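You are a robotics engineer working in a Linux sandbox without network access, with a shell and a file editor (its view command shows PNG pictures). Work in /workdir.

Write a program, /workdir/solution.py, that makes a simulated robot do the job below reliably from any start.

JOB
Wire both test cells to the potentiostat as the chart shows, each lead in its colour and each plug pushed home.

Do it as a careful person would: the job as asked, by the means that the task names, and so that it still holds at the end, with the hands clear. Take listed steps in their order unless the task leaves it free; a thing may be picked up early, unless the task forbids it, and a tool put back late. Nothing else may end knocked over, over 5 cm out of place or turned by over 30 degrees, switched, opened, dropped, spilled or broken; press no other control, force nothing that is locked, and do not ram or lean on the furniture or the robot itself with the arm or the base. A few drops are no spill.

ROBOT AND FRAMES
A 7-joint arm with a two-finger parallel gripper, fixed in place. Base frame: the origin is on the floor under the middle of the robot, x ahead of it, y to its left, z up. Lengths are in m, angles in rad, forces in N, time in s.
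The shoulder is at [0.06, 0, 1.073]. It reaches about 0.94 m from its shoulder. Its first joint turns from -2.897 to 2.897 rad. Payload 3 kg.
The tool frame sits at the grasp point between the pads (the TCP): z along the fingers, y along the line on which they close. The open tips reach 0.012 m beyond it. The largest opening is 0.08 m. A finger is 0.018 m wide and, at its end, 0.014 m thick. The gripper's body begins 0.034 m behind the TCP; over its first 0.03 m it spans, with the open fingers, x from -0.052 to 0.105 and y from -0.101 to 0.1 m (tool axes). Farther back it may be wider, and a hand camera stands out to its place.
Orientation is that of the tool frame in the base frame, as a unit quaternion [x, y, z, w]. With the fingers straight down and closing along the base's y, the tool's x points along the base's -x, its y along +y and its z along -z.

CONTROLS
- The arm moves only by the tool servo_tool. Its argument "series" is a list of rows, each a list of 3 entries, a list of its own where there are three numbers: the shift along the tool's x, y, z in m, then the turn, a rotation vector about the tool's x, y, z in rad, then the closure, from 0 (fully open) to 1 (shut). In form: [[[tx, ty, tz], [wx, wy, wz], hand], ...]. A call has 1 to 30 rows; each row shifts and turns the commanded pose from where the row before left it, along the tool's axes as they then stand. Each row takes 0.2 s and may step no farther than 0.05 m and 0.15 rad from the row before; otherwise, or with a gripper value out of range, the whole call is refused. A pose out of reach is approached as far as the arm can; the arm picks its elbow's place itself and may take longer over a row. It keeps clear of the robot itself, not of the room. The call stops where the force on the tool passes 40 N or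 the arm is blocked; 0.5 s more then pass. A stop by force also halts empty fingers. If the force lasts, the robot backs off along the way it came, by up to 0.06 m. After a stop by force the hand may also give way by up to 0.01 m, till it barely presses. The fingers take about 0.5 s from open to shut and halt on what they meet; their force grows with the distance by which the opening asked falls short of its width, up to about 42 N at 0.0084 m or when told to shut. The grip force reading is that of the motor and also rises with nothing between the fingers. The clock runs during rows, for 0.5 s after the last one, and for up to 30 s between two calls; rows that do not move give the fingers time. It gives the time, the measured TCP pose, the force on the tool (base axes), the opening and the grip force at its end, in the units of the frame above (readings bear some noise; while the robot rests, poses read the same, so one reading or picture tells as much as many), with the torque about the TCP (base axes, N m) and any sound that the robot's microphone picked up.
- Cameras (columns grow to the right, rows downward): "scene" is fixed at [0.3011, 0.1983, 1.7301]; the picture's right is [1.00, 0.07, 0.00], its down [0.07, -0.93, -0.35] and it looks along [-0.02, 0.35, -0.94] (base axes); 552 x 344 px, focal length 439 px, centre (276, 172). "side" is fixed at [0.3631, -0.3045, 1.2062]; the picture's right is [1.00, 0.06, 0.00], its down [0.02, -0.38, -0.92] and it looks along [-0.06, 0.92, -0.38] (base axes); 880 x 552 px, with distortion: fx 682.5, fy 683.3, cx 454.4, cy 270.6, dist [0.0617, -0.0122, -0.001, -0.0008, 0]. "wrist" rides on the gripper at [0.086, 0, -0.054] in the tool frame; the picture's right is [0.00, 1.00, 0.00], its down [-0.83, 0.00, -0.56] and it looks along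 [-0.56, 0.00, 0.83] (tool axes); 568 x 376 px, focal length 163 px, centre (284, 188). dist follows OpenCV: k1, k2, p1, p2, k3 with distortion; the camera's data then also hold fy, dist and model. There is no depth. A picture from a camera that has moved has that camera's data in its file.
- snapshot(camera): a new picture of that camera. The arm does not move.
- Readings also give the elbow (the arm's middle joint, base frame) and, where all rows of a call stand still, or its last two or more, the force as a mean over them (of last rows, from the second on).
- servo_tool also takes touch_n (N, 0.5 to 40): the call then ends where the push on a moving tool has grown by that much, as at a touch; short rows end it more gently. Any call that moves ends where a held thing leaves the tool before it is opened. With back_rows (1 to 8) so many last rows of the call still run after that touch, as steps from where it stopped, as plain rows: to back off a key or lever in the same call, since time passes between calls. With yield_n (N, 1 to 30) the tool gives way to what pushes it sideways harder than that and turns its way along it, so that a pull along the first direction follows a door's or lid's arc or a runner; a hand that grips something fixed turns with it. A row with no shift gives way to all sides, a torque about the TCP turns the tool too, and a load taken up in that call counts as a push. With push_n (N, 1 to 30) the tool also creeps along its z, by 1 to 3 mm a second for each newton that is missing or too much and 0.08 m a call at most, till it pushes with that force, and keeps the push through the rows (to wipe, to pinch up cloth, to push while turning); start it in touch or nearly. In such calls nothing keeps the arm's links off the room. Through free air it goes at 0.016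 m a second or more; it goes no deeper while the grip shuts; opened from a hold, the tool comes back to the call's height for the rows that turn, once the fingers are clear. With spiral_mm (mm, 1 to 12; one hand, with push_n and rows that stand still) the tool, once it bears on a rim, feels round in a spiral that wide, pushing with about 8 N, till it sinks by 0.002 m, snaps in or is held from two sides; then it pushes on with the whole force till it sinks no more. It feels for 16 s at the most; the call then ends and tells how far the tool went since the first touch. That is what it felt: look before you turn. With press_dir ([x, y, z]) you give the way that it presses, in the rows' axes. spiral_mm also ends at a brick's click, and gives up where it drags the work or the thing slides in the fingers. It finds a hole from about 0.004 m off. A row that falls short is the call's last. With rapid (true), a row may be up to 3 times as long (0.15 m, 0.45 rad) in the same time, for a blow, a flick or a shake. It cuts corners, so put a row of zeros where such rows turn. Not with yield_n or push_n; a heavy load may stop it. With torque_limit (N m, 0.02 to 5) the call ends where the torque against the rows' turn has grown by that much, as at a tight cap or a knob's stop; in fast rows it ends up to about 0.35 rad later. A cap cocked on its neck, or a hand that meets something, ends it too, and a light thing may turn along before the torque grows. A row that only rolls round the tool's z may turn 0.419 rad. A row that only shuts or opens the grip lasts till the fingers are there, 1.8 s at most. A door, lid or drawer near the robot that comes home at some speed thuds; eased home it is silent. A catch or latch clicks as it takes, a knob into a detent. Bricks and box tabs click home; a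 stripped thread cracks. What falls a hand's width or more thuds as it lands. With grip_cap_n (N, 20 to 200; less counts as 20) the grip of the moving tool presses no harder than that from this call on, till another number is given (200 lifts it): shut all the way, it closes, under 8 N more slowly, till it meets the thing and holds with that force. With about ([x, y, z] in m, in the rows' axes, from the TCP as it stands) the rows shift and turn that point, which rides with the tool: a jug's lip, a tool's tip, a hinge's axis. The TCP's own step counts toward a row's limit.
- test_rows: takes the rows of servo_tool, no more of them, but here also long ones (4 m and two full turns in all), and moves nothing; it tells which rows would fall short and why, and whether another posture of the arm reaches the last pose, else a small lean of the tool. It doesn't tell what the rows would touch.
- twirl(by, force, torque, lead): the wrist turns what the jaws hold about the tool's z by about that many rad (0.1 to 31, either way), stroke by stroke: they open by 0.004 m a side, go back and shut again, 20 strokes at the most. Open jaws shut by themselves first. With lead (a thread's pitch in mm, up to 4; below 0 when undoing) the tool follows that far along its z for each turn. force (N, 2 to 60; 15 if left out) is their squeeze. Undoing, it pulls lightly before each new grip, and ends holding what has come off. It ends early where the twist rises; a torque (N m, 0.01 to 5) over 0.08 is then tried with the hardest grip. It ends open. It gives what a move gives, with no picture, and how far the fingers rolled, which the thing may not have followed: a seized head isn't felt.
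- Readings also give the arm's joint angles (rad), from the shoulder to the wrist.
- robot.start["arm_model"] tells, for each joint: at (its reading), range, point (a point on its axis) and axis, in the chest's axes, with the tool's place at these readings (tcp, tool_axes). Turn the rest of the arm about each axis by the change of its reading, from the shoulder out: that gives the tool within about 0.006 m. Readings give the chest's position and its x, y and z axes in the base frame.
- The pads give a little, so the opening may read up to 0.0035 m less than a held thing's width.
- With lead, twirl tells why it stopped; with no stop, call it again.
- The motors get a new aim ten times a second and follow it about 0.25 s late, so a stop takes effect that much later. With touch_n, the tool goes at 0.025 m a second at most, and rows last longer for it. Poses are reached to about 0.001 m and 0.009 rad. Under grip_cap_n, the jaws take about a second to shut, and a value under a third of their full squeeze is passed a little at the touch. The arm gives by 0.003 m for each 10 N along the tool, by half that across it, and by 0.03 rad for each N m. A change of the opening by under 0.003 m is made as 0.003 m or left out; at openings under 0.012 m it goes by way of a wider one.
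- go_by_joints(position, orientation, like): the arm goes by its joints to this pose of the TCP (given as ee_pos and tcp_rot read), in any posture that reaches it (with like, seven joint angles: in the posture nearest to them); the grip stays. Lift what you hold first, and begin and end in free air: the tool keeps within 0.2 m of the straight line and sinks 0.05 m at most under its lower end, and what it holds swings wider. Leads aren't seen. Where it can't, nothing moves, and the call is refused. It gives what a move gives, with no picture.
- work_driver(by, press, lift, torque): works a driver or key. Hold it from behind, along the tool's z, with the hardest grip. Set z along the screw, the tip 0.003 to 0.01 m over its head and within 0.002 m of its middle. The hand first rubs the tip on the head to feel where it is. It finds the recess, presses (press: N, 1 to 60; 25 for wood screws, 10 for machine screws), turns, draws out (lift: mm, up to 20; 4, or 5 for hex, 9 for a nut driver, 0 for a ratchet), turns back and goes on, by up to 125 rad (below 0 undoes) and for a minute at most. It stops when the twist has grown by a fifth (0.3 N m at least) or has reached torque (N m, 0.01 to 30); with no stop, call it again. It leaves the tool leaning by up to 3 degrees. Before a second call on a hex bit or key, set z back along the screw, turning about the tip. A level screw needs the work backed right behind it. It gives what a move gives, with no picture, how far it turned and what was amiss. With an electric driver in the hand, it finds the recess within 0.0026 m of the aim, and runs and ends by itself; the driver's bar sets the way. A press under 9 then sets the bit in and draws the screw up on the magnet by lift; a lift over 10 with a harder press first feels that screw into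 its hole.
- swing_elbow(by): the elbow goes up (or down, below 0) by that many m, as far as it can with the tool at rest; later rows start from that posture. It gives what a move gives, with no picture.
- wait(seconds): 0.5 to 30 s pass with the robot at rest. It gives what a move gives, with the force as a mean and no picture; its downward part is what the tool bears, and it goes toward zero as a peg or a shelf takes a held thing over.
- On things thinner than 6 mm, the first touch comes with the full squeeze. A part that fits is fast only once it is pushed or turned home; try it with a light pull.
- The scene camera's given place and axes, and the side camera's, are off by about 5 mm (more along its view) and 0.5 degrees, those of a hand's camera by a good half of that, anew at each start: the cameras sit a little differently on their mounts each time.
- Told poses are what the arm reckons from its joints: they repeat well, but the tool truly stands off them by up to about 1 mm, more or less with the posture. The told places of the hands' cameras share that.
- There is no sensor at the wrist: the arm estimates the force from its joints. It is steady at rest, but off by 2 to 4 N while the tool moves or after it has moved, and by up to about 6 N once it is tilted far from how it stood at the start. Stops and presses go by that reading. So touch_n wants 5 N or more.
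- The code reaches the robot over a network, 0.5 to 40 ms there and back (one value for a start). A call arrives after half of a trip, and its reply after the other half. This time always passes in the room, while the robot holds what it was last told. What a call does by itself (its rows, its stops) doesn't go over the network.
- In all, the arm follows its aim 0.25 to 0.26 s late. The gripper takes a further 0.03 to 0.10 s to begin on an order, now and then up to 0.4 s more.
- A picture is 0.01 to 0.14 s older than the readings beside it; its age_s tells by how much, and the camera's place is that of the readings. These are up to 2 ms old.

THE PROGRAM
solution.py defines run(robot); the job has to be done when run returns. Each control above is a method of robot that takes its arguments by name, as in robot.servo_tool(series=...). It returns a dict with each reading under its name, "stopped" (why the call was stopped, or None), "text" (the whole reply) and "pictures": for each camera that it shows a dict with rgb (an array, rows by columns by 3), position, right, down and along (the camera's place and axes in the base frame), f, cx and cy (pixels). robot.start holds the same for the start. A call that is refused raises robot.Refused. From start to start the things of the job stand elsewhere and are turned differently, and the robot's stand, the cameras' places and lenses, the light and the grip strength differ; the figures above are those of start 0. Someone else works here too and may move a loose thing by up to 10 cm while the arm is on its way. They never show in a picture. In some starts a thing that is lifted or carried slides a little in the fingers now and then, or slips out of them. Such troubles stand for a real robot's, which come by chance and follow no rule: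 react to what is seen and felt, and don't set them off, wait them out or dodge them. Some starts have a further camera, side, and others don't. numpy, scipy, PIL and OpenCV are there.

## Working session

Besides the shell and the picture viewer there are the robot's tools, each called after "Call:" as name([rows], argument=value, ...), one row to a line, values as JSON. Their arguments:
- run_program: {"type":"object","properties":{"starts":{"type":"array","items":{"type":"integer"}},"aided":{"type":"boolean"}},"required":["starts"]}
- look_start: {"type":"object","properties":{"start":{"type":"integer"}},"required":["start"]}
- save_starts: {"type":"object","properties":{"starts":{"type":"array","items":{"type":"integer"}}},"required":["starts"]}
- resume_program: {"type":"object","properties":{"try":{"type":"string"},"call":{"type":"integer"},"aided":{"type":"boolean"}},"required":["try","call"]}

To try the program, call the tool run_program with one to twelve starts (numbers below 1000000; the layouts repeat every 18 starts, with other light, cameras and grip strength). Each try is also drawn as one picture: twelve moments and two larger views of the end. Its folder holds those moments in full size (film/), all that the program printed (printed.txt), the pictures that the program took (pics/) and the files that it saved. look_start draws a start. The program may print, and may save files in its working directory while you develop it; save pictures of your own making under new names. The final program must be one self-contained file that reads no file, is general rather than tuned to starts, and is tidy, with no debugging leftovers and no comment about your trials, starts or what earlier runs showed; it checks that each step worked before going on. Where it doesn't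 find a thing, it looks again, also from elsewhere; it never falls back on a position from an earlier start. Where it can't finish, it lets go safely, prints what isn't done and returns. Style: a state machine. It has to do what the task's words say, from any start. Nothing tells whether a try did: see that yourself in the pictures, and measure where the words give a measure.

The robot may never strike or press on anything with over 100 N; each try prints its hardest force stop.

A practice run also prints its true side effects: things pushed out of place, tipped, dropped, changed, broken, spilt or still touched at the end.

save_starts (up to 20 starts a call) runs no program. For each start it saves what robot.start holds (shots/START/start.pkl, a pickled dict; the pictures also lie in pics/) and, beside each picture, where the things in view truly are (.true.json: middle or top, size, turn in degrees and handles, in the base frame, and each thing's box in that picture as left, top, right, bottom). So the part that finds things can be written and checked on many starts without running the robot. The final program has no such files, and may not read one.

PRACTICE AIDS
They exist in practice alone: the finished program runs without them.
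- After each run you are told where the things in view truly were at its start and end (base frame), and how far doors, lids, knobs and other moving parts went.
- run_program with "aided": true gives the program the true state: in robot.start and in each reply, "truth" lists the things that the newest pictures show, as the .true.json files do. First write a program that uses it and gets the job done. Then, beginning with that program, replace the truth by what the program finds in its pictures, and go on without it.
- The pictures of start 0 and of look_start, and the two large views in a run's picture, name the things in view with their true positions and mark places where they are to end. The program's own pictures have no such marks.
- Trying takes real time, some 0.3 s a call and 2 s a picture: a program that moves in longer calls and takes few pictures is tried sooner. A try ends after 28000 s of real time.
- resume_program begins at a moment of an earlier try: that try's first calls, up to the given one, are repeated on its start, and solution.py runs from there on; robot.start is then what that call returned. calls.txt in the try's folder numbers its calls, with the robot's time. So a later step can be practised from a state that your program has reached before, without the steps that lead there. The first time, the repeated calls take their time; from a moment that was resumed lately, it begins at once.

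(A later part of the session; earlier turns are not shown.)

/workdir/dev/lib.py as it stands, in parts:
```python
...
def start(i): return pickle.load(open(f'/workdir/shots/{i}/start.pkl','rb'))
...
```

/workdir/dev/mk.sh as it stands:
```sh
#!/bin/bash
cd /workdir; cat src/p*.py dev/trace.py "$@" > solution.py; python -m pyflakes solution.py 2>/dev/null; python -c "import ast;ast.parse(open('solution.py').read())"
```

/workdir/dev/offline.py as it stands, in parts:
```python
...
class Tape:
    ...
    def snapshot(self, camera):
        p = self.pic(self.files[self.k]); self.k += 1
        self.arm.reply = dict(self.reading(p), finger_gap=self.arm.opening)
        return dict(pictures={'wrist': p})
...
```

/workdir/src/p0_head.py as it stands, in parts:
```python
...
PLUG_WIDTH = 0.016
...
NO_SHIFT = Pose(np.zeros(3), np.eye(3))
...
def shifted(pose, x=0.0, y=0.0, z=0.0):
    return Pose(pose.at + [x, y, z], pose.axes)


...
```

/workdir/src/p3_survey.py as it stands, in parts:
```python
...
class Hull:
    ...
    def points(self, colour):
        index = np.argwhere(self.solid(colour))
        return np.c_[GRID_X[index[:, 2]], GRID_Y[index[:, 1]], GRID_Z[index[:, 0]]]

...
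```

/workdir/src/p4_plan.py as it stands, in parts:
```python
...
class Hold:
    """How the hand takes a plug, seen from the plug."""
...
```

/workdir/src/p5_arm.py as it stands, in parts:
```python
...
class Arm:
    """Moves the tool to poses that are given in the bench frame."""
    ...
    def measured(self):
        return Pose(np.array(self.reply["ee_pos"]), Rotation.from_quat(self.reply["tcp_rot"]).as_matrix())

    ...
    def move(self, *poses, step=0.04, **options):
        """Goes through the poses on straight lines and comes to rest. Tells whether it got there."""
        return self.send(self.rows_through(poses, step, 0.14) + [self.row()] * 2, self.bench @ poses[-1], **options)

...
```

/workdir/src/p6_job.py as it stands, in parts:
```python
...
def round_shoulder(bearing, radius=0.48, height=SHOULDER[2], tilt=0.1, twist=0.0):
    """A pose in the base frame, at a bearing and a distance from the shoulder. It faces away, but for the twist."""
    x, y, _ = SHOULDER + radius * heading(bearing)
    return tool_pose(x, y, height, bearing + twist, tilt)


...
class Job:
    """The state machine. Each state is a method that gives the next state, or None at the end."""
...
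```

```bash
cd /workdir; cat dev/fk.py; for d in runs/021_* runs/025_* runs/026_* runs/027_* runs/028_* runs/029_* runs/031_* runs/032_start409 runs/034_start409; do echo "== $d"; [ -f $d/trace.txt ] && sed -n 1,14p $d/trace.txt | cut -c1-260; head -c 1500 $d/printed.txt; done 2>&1 | head -230
```

```text
from lib import *
def fk(model,q):
    P=np.array(model['point'],float);A=np.array(model['axis'],float);P=np.r_[P,[model['tcp']]];T=np.array(model['tool_axes']).T
    for k in range(7):
        R=turn(A[k]*(q[k]-model['at'][k]));P[k+1:]=(P[k+1:]-P[k])@R.T+P[k];A[k+1:]=A[k+1:]@R.T;T=R@T
    return P+[0,0,1.073],A,T
if __name__=='__main__':
    m=start(215)['arm_model']
    for q in ([1.061,-0.586,0.96,2.327,0.503,1.223,1.747],[0.218,-1.538,1.091,2.342,1.201,1.883,0.691],[0.077,-1.723,1.042,2.339,1.306,2.053,0.565],[0.97,-0.778,0.897,2.36,0.593,1.374,1.567],[1.065,-0.707,0.84,2.368,0.522,1.326,1.63],[0.255,-1.527,1.004,2.372,1.112,1.922,0.75],[1.79,-0.05,0.27,2.2,0.02,0.99,2.05],[0.906,-0.195,0.956,2.257,0.188,1.007,1.752],[0.76,-0.4,0.92,2.41,0.37,1.02,1.44],[1.29,-0.35,0.56,2.54,0.24,0.92,1.69]):
        P,A,T=fk(m,q);print(P[3],P[4]-0.384*A[4],P[4],P[7], 'fore at y=.18',P[4]+(0.18-P[4,1])/A[4,1]*A[4])
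== runs/021_start215
  [1] t3.4 p[-0.0674, 0.4099, 1.0616] F[-1.7, 0.4, -1.6]  gap0.08   
  [2] t4.5 p[-0.0496, 0.415, 1.0569] F[-0.1, 1.3, -1.4]  gap0.08   
Pose(at=array([0.2879, 0.59  , 0.7374]), axes=array([[ 0.7084,  0.7058,  0.    ],
       [-0.7058,  0.7084,  0.    ],
       [ 0.    ,  0.    ,  1.    ]]))
test would fall short: row 1 (row 1: the arm would meet the robot's body; short by 0.273 m and 0.541 rad; another posture of the arm reaches the last pose)
None time_s: 3.4
ee_pos: [-0.0674, 0.4099, 1.0616]
tcp_rot: [-0.13, 0.992, 0.001, 0.0]
ft_force: [-1.7, 0.4, -1.6]
wrist_torque: [0.27, -0.26, 0.25]
finger_gap: 0.08
grasp_force: 0.0
joint angles: [0.218, -1.538, 1.091, 2.342, 1.201, 1.883, 0.691]
elbow: [-0.263, 0.0041, 1.122]
out of reach, approached as far as the arm can: row 4 (row 4: the arm would meet the robot's body; short by 0.03 m and 0.052 rad)
joints allow a turn about the tool's z of: [1.396, 0.0]
chest position: [-0.0001, -0.0, 1.0732]
chest axes: [[1.0, -0.0001, 0.0], [0.0001, 1.0, 0.0], [0.0, 0.0, 1.0]]
test would fall short: row 1 (row 1: the arm would meet the robot's body; short by 0.268 m and 0.524 rad; another posture of the arm reaches the last pose)
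None time_s: 4.5
ee_pos: [-0.0496, 0.415, 1.0569]
tcp_rot: [-0.145, 0.989, 0.002, -0.001]
ft_force: [-0.1, 1.3, -1.4]
wrist_torque: [0.13, 0.03, 0.19]
finger_gap: 0.08
grasp_force: 0.1
joint angles: [0.077, -1.723, 1.042, 2.339, 1.306, 2.053, 0.565]
elbow: [-0.263, 0.047, 1.066]
out of reach, approached as far as the arm can: row 1 (row 1: the arm would meet the robot's body; short by 0.019 m and 0.035 rad)
joints allow a turn about the tool's z of: [1== runs/025_start215
  [1] t4.1 p[-0.0671, 0.4098, 1.0608] F[-0.4, -0.5, -1.9]  gap0.08   
start None [-0.1873, 0.3742, 1.093] [1.061, -0.586, 0.96, 2.327, 0.503, 1.223, 1.747] [-0.0652, -0.0849, 1.362] []
test would fall short: row 1 (row 1: the arm would meet the robot's body; short by 0.273 m and 0.541 rad;
swung None [-0.1874, 0.3742, 1.093] [1.061, -0.586, 0.96, 2.327, 0.503, 1.223, 1.747] [-0.0652, -0.0849, 1.362] ['out of reach, approached as far as the arm can: row 1']
test would fall short: row 1 (row 1: the arm would meet the robot's body; short by 0.273 m and 0.541 rad;
False
moved None [-0.0671, 0.4098, 1.0608] [0.218, -1.538, 1.093, 2.34, 1.199, 1.883, 0.695] [-0.263, 0.0039, 1.1211] ["out of reach, approached as far as the arm can: row 4 (row 4: the arm would meet the robot's body; short by 0.03 m and 0.052 rad)"]
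== runs/025_start311
  [1] t3.2 p[0.3499, 0.3833, 1.0724] F[-0.5, -1.0, -0.4] [0.27, -0.77, -0.15] gap0.0799   
  [2] look
  [3] t5.9 p[0.2893, 0.4519, 0.9938] F[1.3, 0.2, -0.1] [1.11, 0.75, -0.44] gap0.0799   
start None [0.3499, 0.3833, 1.0724] [0.623, -0.26, 0.288, 2.368, 0.093, 0.929, -0.07] [0.042, 0.016, 1.3991] []
test every row is in reach
swung None [0.3498, 0.3833, 1.0725] [0.623, -0.262, 0.288, 2.368, 0.093, 0.929, -0.07] [0.042, 0.016, 1.3991] ['out of reach, approached as far as the arm can: row 1']
test every row is in reach
True
moved None [0.2893, 0.4519, 0.9938] [0.668, -0.028, 0.431, 2.316, 0.017, 0.846, 0.304] [0.0901, 0.068, 1.3911] []
== runs/025_start317
  [1] t3.6 p[-0.0593, 0.3817, 1.0894] F[0.7, 1.4, -0.2]  gap0.0799   
start None [-0.142, 0.3617, 1.1189] [0.97, -0.778, 0.897, 2.36, 0.593, 1.374, 1.567] [-0.0981, -0.1169, 1.334] []
test would fall short: row 1 (row 1: the arm would meet the robot's body; short by 0.311 m and 0.593 rad;
swung None [-0.1422, 0.3617, 1.1188] [1.065, -0.707, 0.84, 2.368, 0.522, 1.326, 1.63] [-0.0729, -0.1129, 1.3489] ['out of reach, approached as far as the arm can: row 1']
test would fall short: row 1 (row 1: the arm would meet the robot's body; short by 0.311 m and 0.593 rad;
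False
moved None [-0.0593, 0.3817, 1.0894] [0.255, -1.527, 1.004, 2.372, 1.112, 1.922, 0.75] [-0.2611, -0.0109, 1.1311] ["out of reach, approached as far as the arm can: row 3 (row 3: the arm would meet the robot's body; short by 0.03 m and 0.052 rad)"]
== runs/025_start340
  [1] t3.9 p[0.2187, 0.4541, 0.996] F[-0.9, -1.8, 0.0] [-0.65, -1.82, -0.05] gap0.08   
start None [-0.0992, 0.4757, 1.0482] [0.906, -0.195, 0.956, 2.257, 0.188, 1.007, 1.752] [-0.002, 0.0299, 1.392] []
test every row is in reach
swung None [-0.0993, 0.4756, 1.0482] [0.906, -0.195, 0.956, 2.257, 0.188, 1.007, 1.752] [-0.002, 0.0299, 1.392] ['out of reach, approached as far as the arm can: row 1']
test every row is in reach
True
moved None [0.2187, 0.4541, 0.996] [0.744, -0.113, 0.489, 2.395, 0.075, 0.848, 0.394] [0.0611, 0.0529, 1.3949] []
== runs/026_start215
0,0,0:row 2 0,0,0.1:row 2 0,0,0.2:row 1 0,0,-0.06:row 2 0,0.1,0:row 2 0,0.1,0.1:row 2 0,0.1,0.2:row 1 0,0.1,-0.06:row 2 0,-0.1,0:row 2 0,-0.1,0.1:row 2 0,-0.1,0.2:row 1 0,-0.1,-0.06:row 2 0.06,0,0:row 2 0.06,0,0.1:row 2 0.06,0,0.2:row 2 0.06,0,-0.06:row 2 0.06,0.1,0:row 2 0.06,0.1,0.1:row 2 0.06,0.1,0.2:row 2 0.06,0.1,-0.06:row 2 0.06,-0.1,0:row 2 0.06,-0.1,0.1:row 2 0.06,-0.1,0.2:row 1 0.06,-0.1,-0.06:row 2 0.12,0,0:row 2 0.12,0,0.1:row 2 0.12,0,0.2:row 2 0.12,0,-0.06:row 2 0.12,0.1,0:row 2 0.12,0.1,0.1:row 2 0.12,0.1,0.2:row 2 0.12,0.1,-0.06:row 2 0.12,-0.1,0:row 2 0.12,-0.1,0.1:row 2 0.12,-0.1,0.2:row 1 0.12,-0.1,-0.06:row 2 0.2,0,0:row 2 0.2,0,0.1:row 1 0.2,0,0.2:row 1 0.2,0,-0.06:row 2 0.2,0.1,0:row 2 0.2,0.1,0.1:row 2 0.2,0.1,0.2:row 1 0.2,0.1,-0.06:row 2 0.2,-0.1,0:row 1 0.2,-0.1,0.1:row 1 0.2,-0.1,0.2:row 1 0.2,-0.1,-0.06:row 1
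refused it found no way there; nothing moved
== runs/026_start317
0,0,0:row 2 0,0,0.1:row 2 0,0,0.2:row 1 0,0,-0.06:row 2 0,0.1,0:row 2 0,0.1,0.1:row 1 0,0.1,0.2:row 1 0,0.1,-0.06:row 2 0,-0.1,0:row 1 0,-0.1,0.1:row 1 0,-0.1,0.2:row 1 0,-0.1,-0.06:row 1 0.06,0,0:row 2 0.06,0,0.1:row 2 0.06,0,0.2:row 1 0.06,0,-0.06:row 2 0.06,0.1,0:row 2 0.06,0.1,0.1:row 2 0.06,0.1,0.2:row 1 0.06,0.1,-0.06:row 2 0.06,-0.1,0:row 2 0.06,-0.1,0.1:row 2 0.06,-0.1,0.2:row 1 0.06,-0.1,-0.06:row 2 0.12,0,0:row 2 0.12,0,0.1:row 2 0.12,0,0.2:row 1 0.12,0,-0.06:row 2 0.12,0.1,0:row 2 0.12,0.1,0.1:row 2 0.12,0.1,0.2:row 2 0.12,0.1,-0.06:row 2 0.12,-0.1,0:row 2 0.12,-0.1,0.1:row 1 0.12,-0.1,0.2:row 1 0.12,-0.1,-0.06:row 2 0.2,0,0:row 2 0.2,0,0.1:row 1 0.2,0,0.2:row 1 0.2,0,-0.06:row 2 0.2,0.1,0:row 2 0.2,0.1,0.1:row 2 0.2,0.1,0.2:row 1 0.2,0.1,-0.06:row 2 0.2,-0.1,0:row 1 0.2,-0.1,0.1:row 1 0.2,-0.1,0.2:row 1 0.2,-0.1,-0.06:row 1
refused it found no way there; nothing moved
== runs/027_start2
  [1] t2.5 p[0.4494, -0.0009, 1.2993] F[0.2, -0.2, 0.8] [-0.19, -0.51, 1.17] gap0.08   
  [2] t5.1 p[0.4499, 0.0001, 1.3497] F[-0.5, 0.0, 0.6] [-0.32, 0.05, 0.79] gap0.08   
  [3] t7.6 p[0.4499, -0.0007, 1.3498] F[-0.2, 0.0, 1.0] [-0.19, 0.0, 0.72] gap0.08   
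  [4] t9.9 p[0.4197, 0.0498, 1.4002] F[-0.8, 1.0, -0.2] [-1.02, 0.23, 0.5] gap0.08   
  [5] t11.6 p[0.4001, 0.0496, 1.4495] F[-1.9, -0.8, 1.5] [-1.45, -0.06, 1.06] gap0.08   
True
moved None [0.4494, -0.0009, 1.2993] [0.302, -0.499, -0.213, 1.967, -0.101, 1.663, 0.105] [-0.0121, -0.0409, 1.3891] []
True
moved None [0.4499, 0.0001, 1.3497] [0.55, -0.475, -0.372, 1.784, -0.166, 1.798, -0.895] [0.0113, -0.065, 1.3891] []
True
moved None [0.4499, -0.0007, 1.3498] [0.801, -0.527, -0.52, 1.773, -0.262, 1.831, -1.899] [0.0222, -0.098, 1.3819] []
True
moved None [0.4197, 0.0498, 1.4002] [0.976, -0.026, -0.955, 1.187, 0.26, 2.534, -2.67] [0.1381, -0.005, 1.3899] []
True
moved None [0.4001, 0.0496, 1.4495] [0.365, 0.356, -0.808, 0.745, 1.014, 3.11, -2.416] [0.2339, 0.003, 1.3489] []
== runs/028_start215
  [1] t2.1 p[-0.3512, 0.3178, 1.1502] F[0.2, 0.1, -0.5] [-0.09, -0.01, -0.47] gap0.08   
  [2] t4.1 p[-0.4317, 0.1675, 1.1499] F[-1.2, 0.6, -1.2] [-1.21, 0.42, -0.95] gap0.08   
  [3] t6.0 p[-0.4596, -0.0005, 1.1499] F[0.5, 0.4, -1.3] [0.33, 0.28, -1.17] gap0.08   
  [4] t7.9 p[-0.4312, -0.1683, 1.15] F[-1.2, 0.6, -0.9] [-1.2, 0.12, -0.93] gap0.08   
  [5] t12.0 p[-0.4127, -0.1615, 1.2498] F[0.0, 0.8, -0.9] [-0.05, 0.9, -0.91] gap0.08   
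  [6] t14.8 p[-0.3653, -0.1453, 1.5997] F[2.1, 1.7, 0.8] [1.89, 1.5, 1.03] gap0.08   
  [7] t17.5 p[-0.1756, -0.0804, 1.8496] F[1.3, 1.3, -0.7] [1.74, 0.93, -0.17] gap0.08   
  [8] t19.2 p[-0.1863, 0.0386, 1.8492] F[0.5, 0.1, -0.6] [0.47, 0.35, -0.71] gap0.08   
  [9] t20.9 p[-0.1402, 0.1493, 1.8491] F[0.5, 0.5, -1.2] [0.64, 0.84, -1.13] gap0.08   
  [10] t22.6 p[-0.0484, 0.2253, 1.8501] F[-0.6, 1.1, -0.8] [-0.27, 1.28, -1.08] gap0.08   
  [11] t24.4 p[0.0692, 0.25, 1.8493] F[-0.1, -0.8, -2.2] [0.0, -0.88, -1.9] gap0.08   
  [12] t26.9 p[0.0763, 0.4495, 1.5993] F[-0.1, -0.3, -2.8] [-0.15, 0.36, -2.92] gap0.08   
  [13] t30.6 p[0.0777, 0.4791, 1.0727] F[-0.3, 1.1, -0.9] [-0.3, 1.16, -1.43] gap0.08   
-0.03704666177796224 0.5839833325863624 -2.154779659381259
1.9 (0.25, 1.85, 1.6) every row is in reach
1.9 (0.2, 1.95, 2.2) every row is in reach
1.9 (0.32, 1.8, 1.4) every row is in reach
1.7 (0.25, 1.85, 1.6) every row is in reach
1.7 (0.2, 1.95, 2.2) every row is in reach
1.7 (0.32, 1.8, 1.4) every row is in reach
1.5 (0.25, 1.85, 1.6) would fall short: row 13 (row 13: the arm would meet the robot's body; short by 0.432 m and 0.75 rad; another posture of the arm reaches the last pose
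1.5 (0.2, 1.95, 2.2) would fall short: row 13 (row 13: the arm would meet the robot's body; short by 0.432 m and 0.75 rad; another posture of the arm reaches the last pose
1.5 (0.32, 1.8, 1.4) every row is in reach
True None [-0.3512, 0.3178, 1.1502] [1.075, -0.476, 1.206, 1.993, 0.452, 1.353, 1.808] [-0.064, -0.068, 1.367] []
True None [-0.4317, 0.1675, 1.1499] [1.34, -0.564, 1.225, 1.988, 0.538, 1.389, 1.744] [-0.049, -0.124, 1.3551] []
True None [-0.4596, -0.0005, 1.1499] [1.611, -0.644, 1.239, 1.976, 0.606, 1.436, 1.691] [-0.0111, -0.171, 1.3421] []
True None [-0.4312, -0.1683, 1.15] [1.902, -0.705, 1.237, 1.97, 0.665, 1.471, 1.658] [0.0459, -0.2001, 1.331] []
True None [-0.4127, -0.1615, 1.2498] [2.478, -0.483, 0.782, 1.988, 0.393, 1.321, -0.302] [0.0991, -0.1041, 1.3801] []
True None [-0.3653, -0.1453, 1.5997] [2.485, -0.623, 0.469, 1.557, 0.696, 1.203, -0.38] [0.136, -0.1059, 1.372] []
True None [-0.1756, -0.0804, 1.8496] [2.484, -0.565, 0.141, 1.044, 0.963, 1.185, -0.344] [0.1321, -0.0== runs/028_start317
  [1] t2.2 p[-0.3331, 0.3408, 1.15] F[1.3, 1.3, 2.0] [1.14, 1.75, 2.02] gap0.0799   
  [2] t4.1 p[-0.4256, 0.186, 1.1498] F[1.2, 1.8, -0.4] [1.24, 1.61, -0.48] gap0.0799   
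  [3] t6.0 p[-0.4602, 0.0089, 1.1499] F[2.3, -0.4, -0.4] [1.91, -0.54, -0.06] gap0.0799   
  [4] t7.9 p[-0.4318, -0.1681, 1.1509] F[0.6, 2.4, -0.2] [0.44, 2.28, -0.63] gap0.0799   
  [5] t11.8 p[-0.4132, -0.162, 1.2505] F[2.3, 1.2, -0.9] [2.37, 0.91, -0.68] gap0.0799   
  [6] t14.6 p[-0.3658, -0.146, 1.5998] F[3.3, 0.2, -1.7] [3.36, 0.39, -1.3] gap0.0799   
  [7] t17.3 p[-0.1757, -0.0819, 1.8499] F[2.0, 0.3, 0.6] [2.68, 0.27, 0.1] gap0.0799   
  [8] t19.0 p[-0.1857, 0.044, 1.8501] F[2.6, 1.1, -1.9] [2.64, 1.27, -1.54] gap0.0799   
  [9] t20.7 p[-0.1322, 0.158, 1.8507] F[2.9, 1.9, -4.0] [3.09, 1.96, -3.83] gap0.0799   
  [10] t22.4 p[-0.0311, 0.2324, 1.8502] F[2.4, 2.5, -1.9] [2.31, 2.09, -2.23] gap0.0799   
  [11] t24.1 p[0.0933, 0.2471, 1.85] F[2.4, 1.0, -3.1] [2.53, 1.69, -3.19] gap0.0799   
  [12] t26.9 p[0.1201, 0.446, 1.5998] F[2.3, 1.9, -3.7] [0.88, 1.32, -3.29] gap0.0799   
  [13] t30.6 p[0.1244, 0.4757, 1.0738] F[1.0, 1.6, -1.3] [1.26, 1.57, -1.17] gap0.0799   
-0.13339716612839458 0.5093257766336751 -2.0801221034285717
1.9 (0.25, 1.85, 1.6) every row is in reach
1.9 (0.2, 1.95, 2.2) every row is in reach
1.9 (0.32, 1.8, 1.4) every row is in reach
1.7 (0.25, 1.85, 1.6) every row is in reach
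1.7 (0.2, 1.95, 2.2) every row is in reach
1.7 (0.32, 1.8, 1.4) every row is in reach
1.5 (0.25, 1.85, 1.6) every row is in reach
1.5 (0.2, 1.95, 2.2) every row is in reach
1.5 (0.32, 1.8, 1.4) every row is in reach
True None [-0.3331, 0.3408, 1.15] [0.92, -0.604, 1.236, 1.981, 0.576, 1.414, 1.641] [-0.097, -0.0781, 1.3479] []
True None [-0.4256, 0.186, 1.1498] [1.22, -0.682, 1.241, 1.97, 0.641, 1.457, 1.597] [-0.0749, -0.141, 1.335] []
True None [-0.4602, 0.0089, 1.1499] [1.527, -0.747, 1.239, 1.962, 0.702, 1.499, 1.55] [-0.0259, -0.1911, 1.3231] []
True None [-0.4318, -0.1681, 1.1509] [1.838, -0.829, 1.225, 1.957, 0.77, 1.546, 1.508] [0.0412, -0.2269, 1.307] []
True None [-0.4132, -0.162, 1.2505] [2.354, -0.545, 0.857, 1.977, 0.473, 1.356, -0.363] [0.0992, -0.1271, 1.3709] []
True None [-0.3658, -0.146, 1.5998] [2.419, -0.642, 0.492, 1.55, 0.742, 1.225, -0.401] [0.1318, -0.116, 1.37] []
True None [-0.1757, -0.0819, 1.8499] [2.461, -0.572, 0.148, 1.047, 0.977, 1.185, -0.344] [0.1319, -0.074, 1.3828] []
True None [-0.1857, 0.044, 1.8501] [2.169, -0.555, 0.134, 1.059, 0.77, 1.11, -0.291] [0.1061, -0.086, 1.3851] []
True None [-0.1322, 0.158, 1.8507] [1.918, -0.545, 0.101, 1.077, 0.524, 1.038, -0.213] [0.0841, -0.0911, 1.3859] []
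True None [-0.0311== runs/029_start215
bearing -0.04 here 0.58 [1.061, -0.586, 0.96, 2.327, 0.503, 1.223, 1.747]
A would fall short: row 1 (row 1: the arm would meet the robot's body; short by 0.165 m and 0.89 rad; another posture of the arm rea
B would fall short: row 1, 2 (row 1: the arm would meet the robot's body; short by 0.165 m and 0.89 rad; another posture of the arm 
W every row is in reach
study -0.36864280170243285 0.6325180991169561
C would fall short: row 1, 2, 3 (row 1: the arm would meet the robot's body; short by 0.273 m and 0.541 rad; another posture of the 
D would fall short: row 1, 2, 3, 4, 5, 6, 7, 8, 9, 10, 11 (row 1: the arm would meet the robot's body; short by 0.273 m and 0.541 ra
== runs/029_start311
  [1] t3.2 p[0.3499, 0.3833, 1.0725] F[-0.4, -1.2, -0.7] [0.22, -0.89, -0.29] gap0.0799   
  [2] look
bearing -0.65 here 0.16 [0.761, -0.403, 0.922, 2.407, 0.374, 1.023, 1.442]
A every row is in reach
B every row is in reach
W would fall short: row 1, 2, 3, 4, 5, 6, 7, 8, 9, 10, 11, 12, 13 (row 1: the arm would meet the robot's body; short by 0.037 m and 
study -0.5440281426918006 0.6513111368703904
C every row is in reach
D every row is in reach
== runs/029_start317
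bearing -0.13 here 0.51 [0.97, -0.778, 0.897, 2.36, 0.593, 1.374, 1.567]
A would fall short: row 1 (row 1: the arm would meet the robot's body; short by 0.205 m and 1.012 rad; another posture of the arm re
B would fall short: row 1, 2 (row 1: the arm would meet the robot's body; short by 0.205 m and 1.012 rad; another posture of the arm
W every row is in reach
study -0.4519759474167709 0.6202054647189785
C would fall short: row 1, 2, 3 (row 1: the arm would meet the robot's body; short by 0.311 m and 0.593 rad; another posture of the 
D would fall short: row 1, 2, 3, 4, 5, 6, 7, 8, 9, 10, 11 (row 1: the arm would meet the robot's body; short by 0.311 m and 0.593 ra
== runs/029_start333
bearing -2.06 here -2.02 [-0.068, -0.396, -0.346, 2.403, -0.147, 1.115, -0.325]
A every row is in reach
B every row is in reach
Traceback (most recent call last):
  File "solution.py", line 1691, in run
    print('W', t(*way_over_mast(arm.pose, job.bearing)))
               ~^^^^^^^^^^^^^^^^^^^^^^^^^^^^^^^^^^^^^^^
  File "solution.py", line 1688, in t
    def t(*p): return robot.test_rows(series=arm.rows_through(p, 1.0, 2.0))['text'][:130]
                      ~~~~~~~~~~~~~~~^^^^^^^^^^^^^^^^^^^^^^^^^^^^^^^^^^^^^^
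Refused: row 13 goes too far
== runs/029_start337
bearing -0.12 here 0.15 [0.859, -0.431, 0.787, 2.34, 0.328, 1.136, 1.454]
A every row is in reach
B every row is in reach
W would fall short: row 1, 2, 3, 4, 5, 6, 7, 8, 9, 10, 11, 12, 13 (row 1: the arm would meet the robot's body; short by 0.022 m and 
study -0.3691340530169821 0.6360998049341462
C every row is in reach
D every row is in reach
== runs/029_start340
bearing -0.24 here 0.32 [0.906, -0.195, 0.956, 2.257, 0.188, 1.007, 1.752]
A every row is in reach
B every row is in reach
W would fall short: row 1, 2, 3, 4, 5, 6, 7, 8, 9, 10, 11, 12, 13 (row 1: the arm would meet the robot's body; short by 0.101 m and 
study -0.4416622865653044 0.6194720850778391
C every row is in reach
D every row is in reach
== runs/029_start347
bearing -0.3 here 0.29 [0.925, -0.161, 0.913, 2.253, 0.152, 0.991, 1.749]
A every row is in reach
B every row is in reach
W would fall short: row 1, 2, 3, 4, 5, 6, 7, 8, 9, 10, 11, 12, 13 (row 1: the arm would meet the robot's body; short by 0.091 m and 
study -0.5520127884820066 0.6546005962086286
C every row is in reach
D every row is in reach
== runs/029_start357
bearing -0.55 here 0.35 [2.185, 0.143, -0.272, 2.04, 0.045, 0.963, 1.89]
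A every row is in reach
B every row is in reach
W would fall short: row 1, 2, 3, 4, 5, 6, 7, 8, 9, 10, 11, 12, 13 (row 1: the arm would meet the robot's body; short by 0.14 m and 0
study -0.4630592365441153 0.6662525152651941
C every row is in reach
D every row is in reach
== runs/031_start409
```

```bash
cd /workdir; cat > dev/probe.py <<'EOF'

def run(robot):
    class R:
        pass
    arm = Arm.__new__(Arm)
    arm.robot, arm.reply, arm.bench, arm.mount, arm.opening, arm.sounds = robot, robot.start, NO_SHIFT, NO_SHIFT, 0.08, set()
    arm.aim = arm.measured()
    def show(t):
        r = arm.reply
        print(t, r['stopped'] and r['stopped'][:70], r['ee_pos'], r['ft_force'], r['wrist_torque'], r['joint angles'], r['elbow'])
    show('start')
    robot.snapshot(camera='scene'); robot.snapshot(camera='side')
    for yaw in np.arange(-0.5, -1.01, -0.1):
        arm.move(round_shoulder(yaw, 0.25, 1.85, 1.6), step=0.01, touch_n=10); show(round(yaw,2))
        if arm.reply['stopped']: break
    robot.snapshot(camera='wrist')
    for k in range(3):
        arm.move(*[round_shoulder(yaw, 0.25, 1.85, 1.6) for yaw in (-0.275, 0.45)]); show('back')
        arm.move(*[round_shoulder(yaw, 0.25, 1.85, 1.6) for yaw in (-0.275, -1.0)]); show('forth')
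EOF
dev/mk.sh dev/probe.py
```

```text
(no output)
```

Call:
resume_program(try="038_start604", call=5, aided=true)

```text
start 604: the program ran to its end; ended at 33 s after 10 calls; force stops 4, the hardest at 40 N; side effects: none; picture: runs/040_start604/film.png
truly, at the start (base frame, m): green lead middle [0.008, 0.5, 0.739]; green plug middle [0.029, 0.611, 0.743], turned -26.0 degrees; green plug middle [0.082, 0.584, 0.743], turned -26.0 degrees; blue lead middle [0.15, 0.506, 0.739]; blue plug middle [0.179, 0.615, 0.743], turned -31.0 degrees; blue plug middle [0.231, 0.584, 0.743], turned -31.0 degrees; red lead middle [-0.108, 0.66, 0.739]; red plug middle [-0.028, 0.739, 0.743], turned -61.0 degrees; red plug middle [0.001, 0.686, 0.743], turned -61.0 degrees; green lead middle [0.27, 0.222, 0.739]; green plug middle [0.36, 0.289, 0.743], turned -69.0 degrees; green plug middle [0.381, 0.233, 0.743], turned -69.0 degrees; blue lead middle [0.201, 0.45, 0.743]; blue plug middle [0.255, 0.548, 0.743], turned -45.0 degrees; blue plug middle [0.298, 0.506, 0.743], turned -45.0 degrees; red lead middle [0.19, 0.321, 0.739]
truly, at the end (base frame, m): green lead middle [0.008, 0.5, 0.739]; green plug middle [0.029, 0.611, 0.743], turned -26.0 degrees; green plug middle [0.082, 0.584, 0.743], turned -26.0 degrees; blue lead middle [0.15, 0.506, 0.739]; blue plug middle [0.179, 0.615, 0.743], turned -31.0 degrees; blue plug middle [0.231, 0.584, 0.743], turned -31.0 degrees; red lead middle [-0.108, 0.66, 0.739]; red plug middle [-0.028, 0.739, 0.743], turned -61.0 degrees; red plug middle [0.001, 0.686, 0.743], turned -61.0 degrees; green lead middle [0.27, 0.222, 0.739]; green plug middle [0.36, 0.289, 0.743], turned -69.0 degrees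; green plug middle [0.381, 0.233, 0.743], turned -69.0 degrees; blue lead middle [0.201, 0.45, 0.743]; blue plug middle [0.255, 0.548, 0.743], turned -45.0 degrees; blue plug middle [0.298, 0.506, 0.743], turned -45.0 degrees; red lead middle [0.19, 0.321, 0.739]
start stopped in row 16: the force on the tool passed its limit at 40 N (the [0.1665, 0.2211, 1.8477] [-3.8, 1.9, -4.4] [0.15, 0.25, -0.27] [1.131, -0.562, 0.01, 1.14, -0.079, 0.951, 0.063] [0.0168, -0.089, 1.384]
-0.5 stopped in row 2: the force on the tool changed by as much as was aske [0.1659, 0.22, 1.8478] [-3.0, -0.9, -6.8] [0.32, 0.3, -0.18] [1.127, -0.559, 0.012, 1.131, -0.079, 0.963, 0.063] [0.0168, -0.0879, 1.385]
back None [-0.048, 0.2221, 1.8474] [1.2, 0.8, 0.4] [-0.22, -0.01, 0.02] [1.627, -0.538, 0.072, 1.072, 0.401, 1.047, -0.168] [0.059, -0.0909, 1.387]
forth stopped in row 10: the force on the tool passed its limit at 40 N (the [0.1629, 0.2199, 1.8482] [-4.6, 5.4, -5.2] [0.12, 0.13, -0.19] [1.101, -0.552, 0.017, 1.108, -0.033, 0.988, 0.037] [0.016, -0.0838, 1.385]
back None [-0.0492, 0.2221, 1.8479] [-0.7, 3.5, -3.2] [0.03, 0.19, 0.05] [1.6, -0.55, 0.079, 1.094, 0.435, 1.025, -0.187] [0.0559, -0.0949, 1.3851]
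forth stopped in row 9: the force on the tool passed its limit at 40 N (the  [0.1563, 0.2189, 1.8497] [1.9, 1.0, -1.8] [-0.15, -0.02, 0.2] [1.122, -0.555, 0.007, 1.105, 0.028, 0.991, -0.005] [0.0178, -0.0862, 1.3852]
back None [-0.0488, 0.2249, 1.8496] [-0.2, 2.3, -1.2] [0.01, 0.09, -0.01] [1.56, -0.539, 0.091, 1.077, 0.445, 1.03, -0.182] [0.0521, -0.0922, 1.386]
forth stopped in row 10: the force on the tool passed its limit at 40 N (the [0.1652, 0.2163, 1.8464] [-2.4, 3.1, -4.6] [0.09, 0.24, -0.21] [1.042, -0.565, 0.026, 1.126, 0.012, 0.981, 0.019] [0.0079, -0.085, 1.384]
```

```bash
cd /workdir; cp dev/final_038.py solution.py
```

```text
(no output)
```

```bash
cd /workdir; ls runs/040_start604/pics; python - <<'EOF'
import cv2, glob, numpy as np
fs=sorted(glob.glob('runs/040_start604/pics/*.png')); print(fs)
ims=[cv2.imread(f) for f in fs]
w=[i for f,i in zip(fs,ims) if 'wrist' in f][-1]
w=cv2.resize(cv2.rotate(w,cv2.ROTATE_180),None,fx=1.55,fy=1.55)
s=[i for f,i in zip(fs,ims) if 'side' in f][-1]
H=max(w.shape[0],s.shape[0])
pad=lambda i:np.pad(i,((0,H-i.shape[0]),(0,0),(0,0)))
cv2.imwrite('dev/b.png',np.hstack([pad(w),pad(s)]))
EOF
```

```text
008_scene.json
008_scene.png
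009_side.json
009_side.png
011_wrist.json
011_wrist.png
['runs/040_start604/pics/008_scene.png', 'runs/040_start604/pics/009_side.png', 'runs/040_start604/pics/011_wrist.png']
```

View /workdir/dev/b.png

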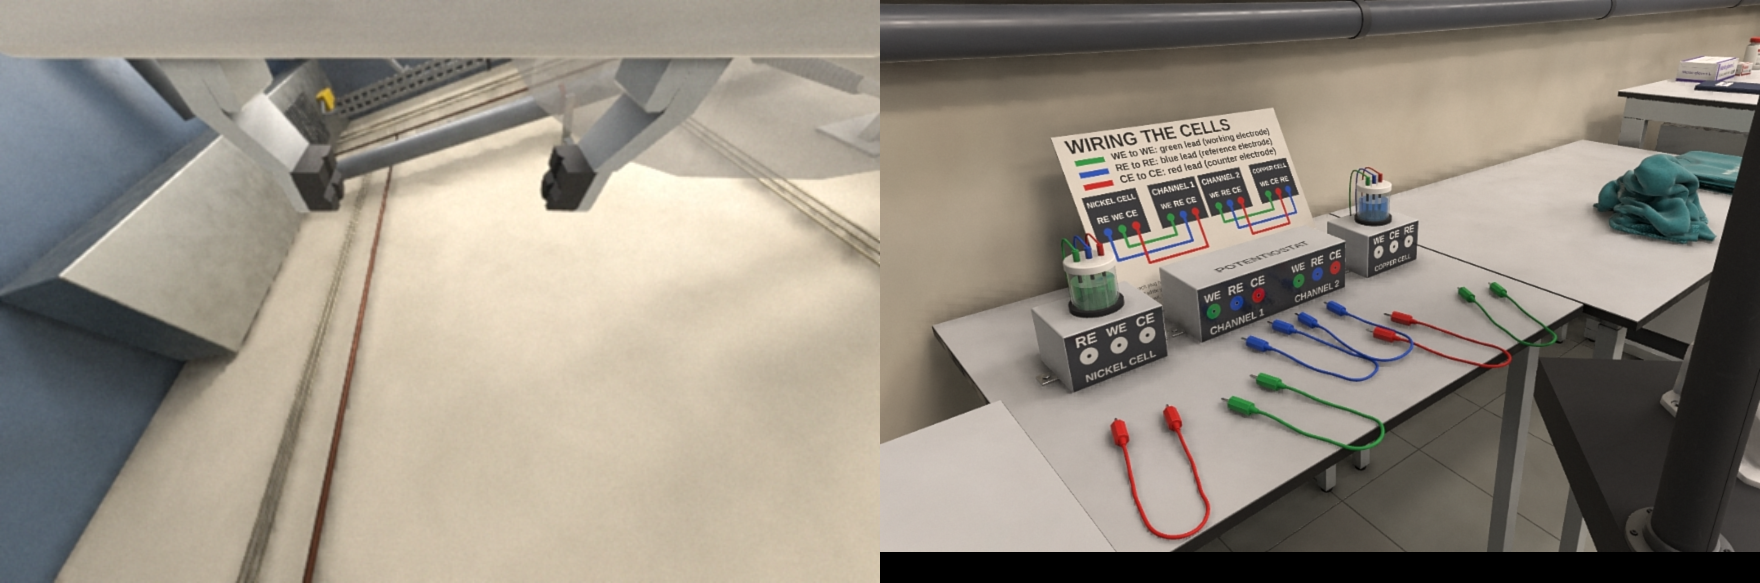

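```bash
cd /workdir; for s in 606 610; do sed -n 28,50p runs/038_start$s/calls.txt | tr '\n' ';'; echo; done; cat > solution.py <<'EOF'
def run(robot):
    print([l for l in robot.start['text'].splitlines() if 'stop' in l or 'ee_pos' in l])
EOF
```

```text
28 33.0 s servo_tool;29 33.0 s snapshot;30 34.8 s servo_tool;31 34.8 s snapshot;32 38.9 s servo_tool;33 41.2 s servo_tool;34 44.2 s servo_tool;35 45.5 s servo_tool;36 48.0 s servo_tool;37 50.3 s servo_tool;38 53.0 s servo_tool;39 54.3 s servo_tool;40 56.4 s servo_tool;41 58.7 s servo_tool;42 61.0 s servo_tool;43 62.3 s servo_tool;44 65.5 s servo_tool;45 66.3 s go_by_joints;46 68.0 s servo_tool;47 68.0 s snapshot;48 69.6 s servo_tool;49 69.6 s snapshot;50 69.9 s test_rows;
28 33.9 s servo_tool;29 33.9 s snapshot;30 35.7 s servo_tool;31 35.8 s snapshot;32 39.4 s servo_tool;33 41.8 s servo_tool;34 44.8 s servo_tool;35 46.2 s servo_tool;36 48.5 s servo_tool;37 50.9 s servo_tool;38 53.8 s servo_tool;39 55.2 s servo_tool;40 57.6 s servo_tool;41 60.0 s servo_tool;42 63.0 s servo_tool;43 64.3 s servo_tool;44 67.5 s servo_tool;45 70.0 s go_by_joints;46 72.5 s servo_tool;47 72.6 s snapshot;48 74.2 s servo_tool;49 74.3 s snapshot;50 74.6 s test_rows;
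```

Call:
resume_program(try="038_start606", call=44, aided=true)

```text
start 606: the program ran to its end; ended at 66 s after 0 calls; force stops 1, the hardest at 40 N; side effects: none; picture: runs/041_start606/film.png
truly, at the start (base frame, m): green lead middle [0.375, 0.466, 0.739]; green plug middle [0.494, 0.473, 0.743], turned -97.0 degrees; green plug middle [0.468, 0.428, 0.743], turned -93.0 degrees; blue lead middle [0.444, 0.341, 0.739]; blue plug middle [0.556, 0.345, 0.743], turned -104.0 degrees; blue plug middle [0.543, 0.286, 0.743], turned -104.0 degrees; red lead middle [0.41, 0.634, 0.739]; red plug middle [0.519, 0.61, 0.743], turned -118.0 degrees; red plug middle [0.492, 0.556, 0.743], turned -118.0 degrees; green lead middle [0.368, 0.035, 0.739]; green plug middle [0.477, 0.01, 0.743], turned -119.0 degrees; green plug middle [0.448, -0.042, 0.743], turned -119.0 degrees; blue lead middle [0.393, 0.2, 0.739]; blue plug middle [0.499, 0.237, 0.743], turned -86.0 degrees; blue plug middle [0.503, 0.177, 0.743], turned -86.0 degrees; red lead middle [0.454, 0.048, 0.745]
truly, at the end (base frame, m): green lead middle [0.375, 0.466, 0.739]; green plug middle [0.494, 0.473, 0.743], turned -97.0 degrees; green plug middle [0.468, 0.428, 0.743], turned -93.0 degrees; blue lead middle [0.444, 0.341, 0.739]; blue plug middle [0.556, 0.345, 0.743], turned -104.0 degrees; blue plug middle [0.543, 0.286, 0.743], turned -104.0 degrees; red lead middle [0.41, 0.634, 0.739]; red plug middle [0.519, 0.61, 0.743], turned -118.0 degrees; red plug middle [0.492, 0.556, 0.743], turned -118.0 degrees; green lead middle [0.368, 0.035, 0.739]; green plug middle [0.477, 0.01, 0.743], turned -119.0 degrees; green plug middle [0.448, -0.042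, 0.743], turned -119.0 degrees; blue lead middle [0.393, 0.2, 0.739]; blue plug middle [0.499, 0.237, 0.743], turned -86.0 degrees; blue plug middle [0.503, 0.177, 0.743], turned -86.0 degrees; red lead middle [0.454, 0.048, 0.745]
['ee_pos: [0.4549, 0.3656, 0.9355]', 'stops so far: 1, the hardest at 40 N']
```

Call:
resume_program(try="038_start610", call=44, aided=true)

```text
start 610: the program ran to its end; ended at 67 s after 0 calls; force stops 0; side effects: none; picture: runs/042_start610/film.png
truly, at the start (base frame, m): green lead middle [0.035, 0.484, 0.739]; green plug middle [0.067, 0.592, 0.743], turned -33.0 degrees; green plug middle [0.118, 0.559, 0.743], turned -33.0 degrees; blue lead middle [0.147, 0.501, 0.739]; blue plug middle [0.178, 0.609, 0.743], turned -32.0 degrees; blue plug middle [0.229, 0.578, 0.743], turned -32.0 degrees; red lead middle [0.022, 0.611, 0.739]; red plug middle [0.028, 0.723, 0.743], turned -19.0 degrees; red plug middle [0.085, 0.704, 0.743], turned -19.0 degrees; green lead middle [0.382, 0.173, 0.74]; green plug middle [0.442, 0.269, 0.743], turned -48.0 degrees; green plug middle [0.482, 0.222, 0.743], turned -48.0 degrees; blue lead middle [0.171, 0.398, 0.739]; blue plug middle [0.271, 0.449, 0.743], turned -78.0 degrees; blue plug middle [0.283, 0.39, 0.743], turned -78.0 degrees; red lead middle [0.374, 0.267, 0.739]
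truly, at the end (base frame, m): green lead middle [0.035, 0.484, 0.739]; green plug middle [0.067, 0.592, 0.743], turned -33.0 degrees; green plug middle [0.118, 0.559, 0.743], turned -33.0 degrees; blue lead middle [0.147, 0.501, 0.739]; blue plug middle [0.178, 0.609, 0.743], turned -32.0 degrees; blue plug middle [0.229, 0.578, 0.743], turned -32.0 degrees; red lead middle [0.022, 0.611, 0.739]; red plug middle [0.028, 0.723, 0.743], turned -19.0 degrees; red plug middle [0.085, 0.704, 0.743], turned -19.0 degrees; green lead middle [0.382, 0.173, 0.74]; green plug middle [0.442, 0.269, 0.743], turned -48.0 degrees; green plug middle [0.482, 0.222, 0.743], turned -48.0 degrees; blue lead middle [0.171, 0.398, 0.739]; blue plug middle [0.271, 0.449, 0.743], turned -78.0 degrees; blue plug middle [0.283, 0.39, 0.743], turned -78.0 degrees; red lead middle [0.374, 0.267, 0.739]
['ee_pos: [0.1354, 0.5097, 0.9354]']
```

```bash
cd /workdir; cp dev/final_038.py solution.py
```

```text
(no output)
```

```bash
cd /workdir; cat > dev/probe.py <<'EOF'

def _feel(self):
    arm = self.arm
    leads = cKDTree(np.concatenate([self.hull.points(colour)[:, :2] for colour in range(3)]))
    spots = np.mgrid[-0.25:0.25:0.01, -0.2:-0.08:0.01].reshape(2, -1).T
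    spots = spots[leads.query(spots)[0] > 0.032]
    rng = np.random.default_rng(0)
    out = {}
    variants = [(0.0, 0.0005, 0.25), (0.0, 0.00025, 0.25), (0.012, 0.0005, 0.25), (0.012, 0.00025, 0.25), (0.0, 0.0005, 0.0)]
    for n in range(22):
        spot = spots[rng.integers(len(spots))]
        for v in variants:
            arm.opening = v[0]
            tool = Hold(lean=v[2], along=0.0, raised=0.0).tool([*spot, PLUG_WIDTH / 2, 0, 0, 0])
            over = shifted(tool, z=0.07)
            if v is variants[0]: arm.move(over, shifted(tool, z=0.025))
            arm.move(shifted(tool, z=0.004 + rng.random() * 0.001), step=0.003, touch_n=7)
            arm.move(shifted(tool, z=-0.007), step=v[1], touch_n=6)
            s = arm.reply['stopped'] or ''
            out.setdefault(v, []).append('X' if 'limit' in s else '.' if s else '?')
            arm.move(over if v is variants[-1] else shifted(tool, z=0.008))
    for v in variants: print(v, ''.join(out[v]))
Job.feel = _feel
EOF
dev/mk.sh dev/probe.py
```

```text
(no output)
```

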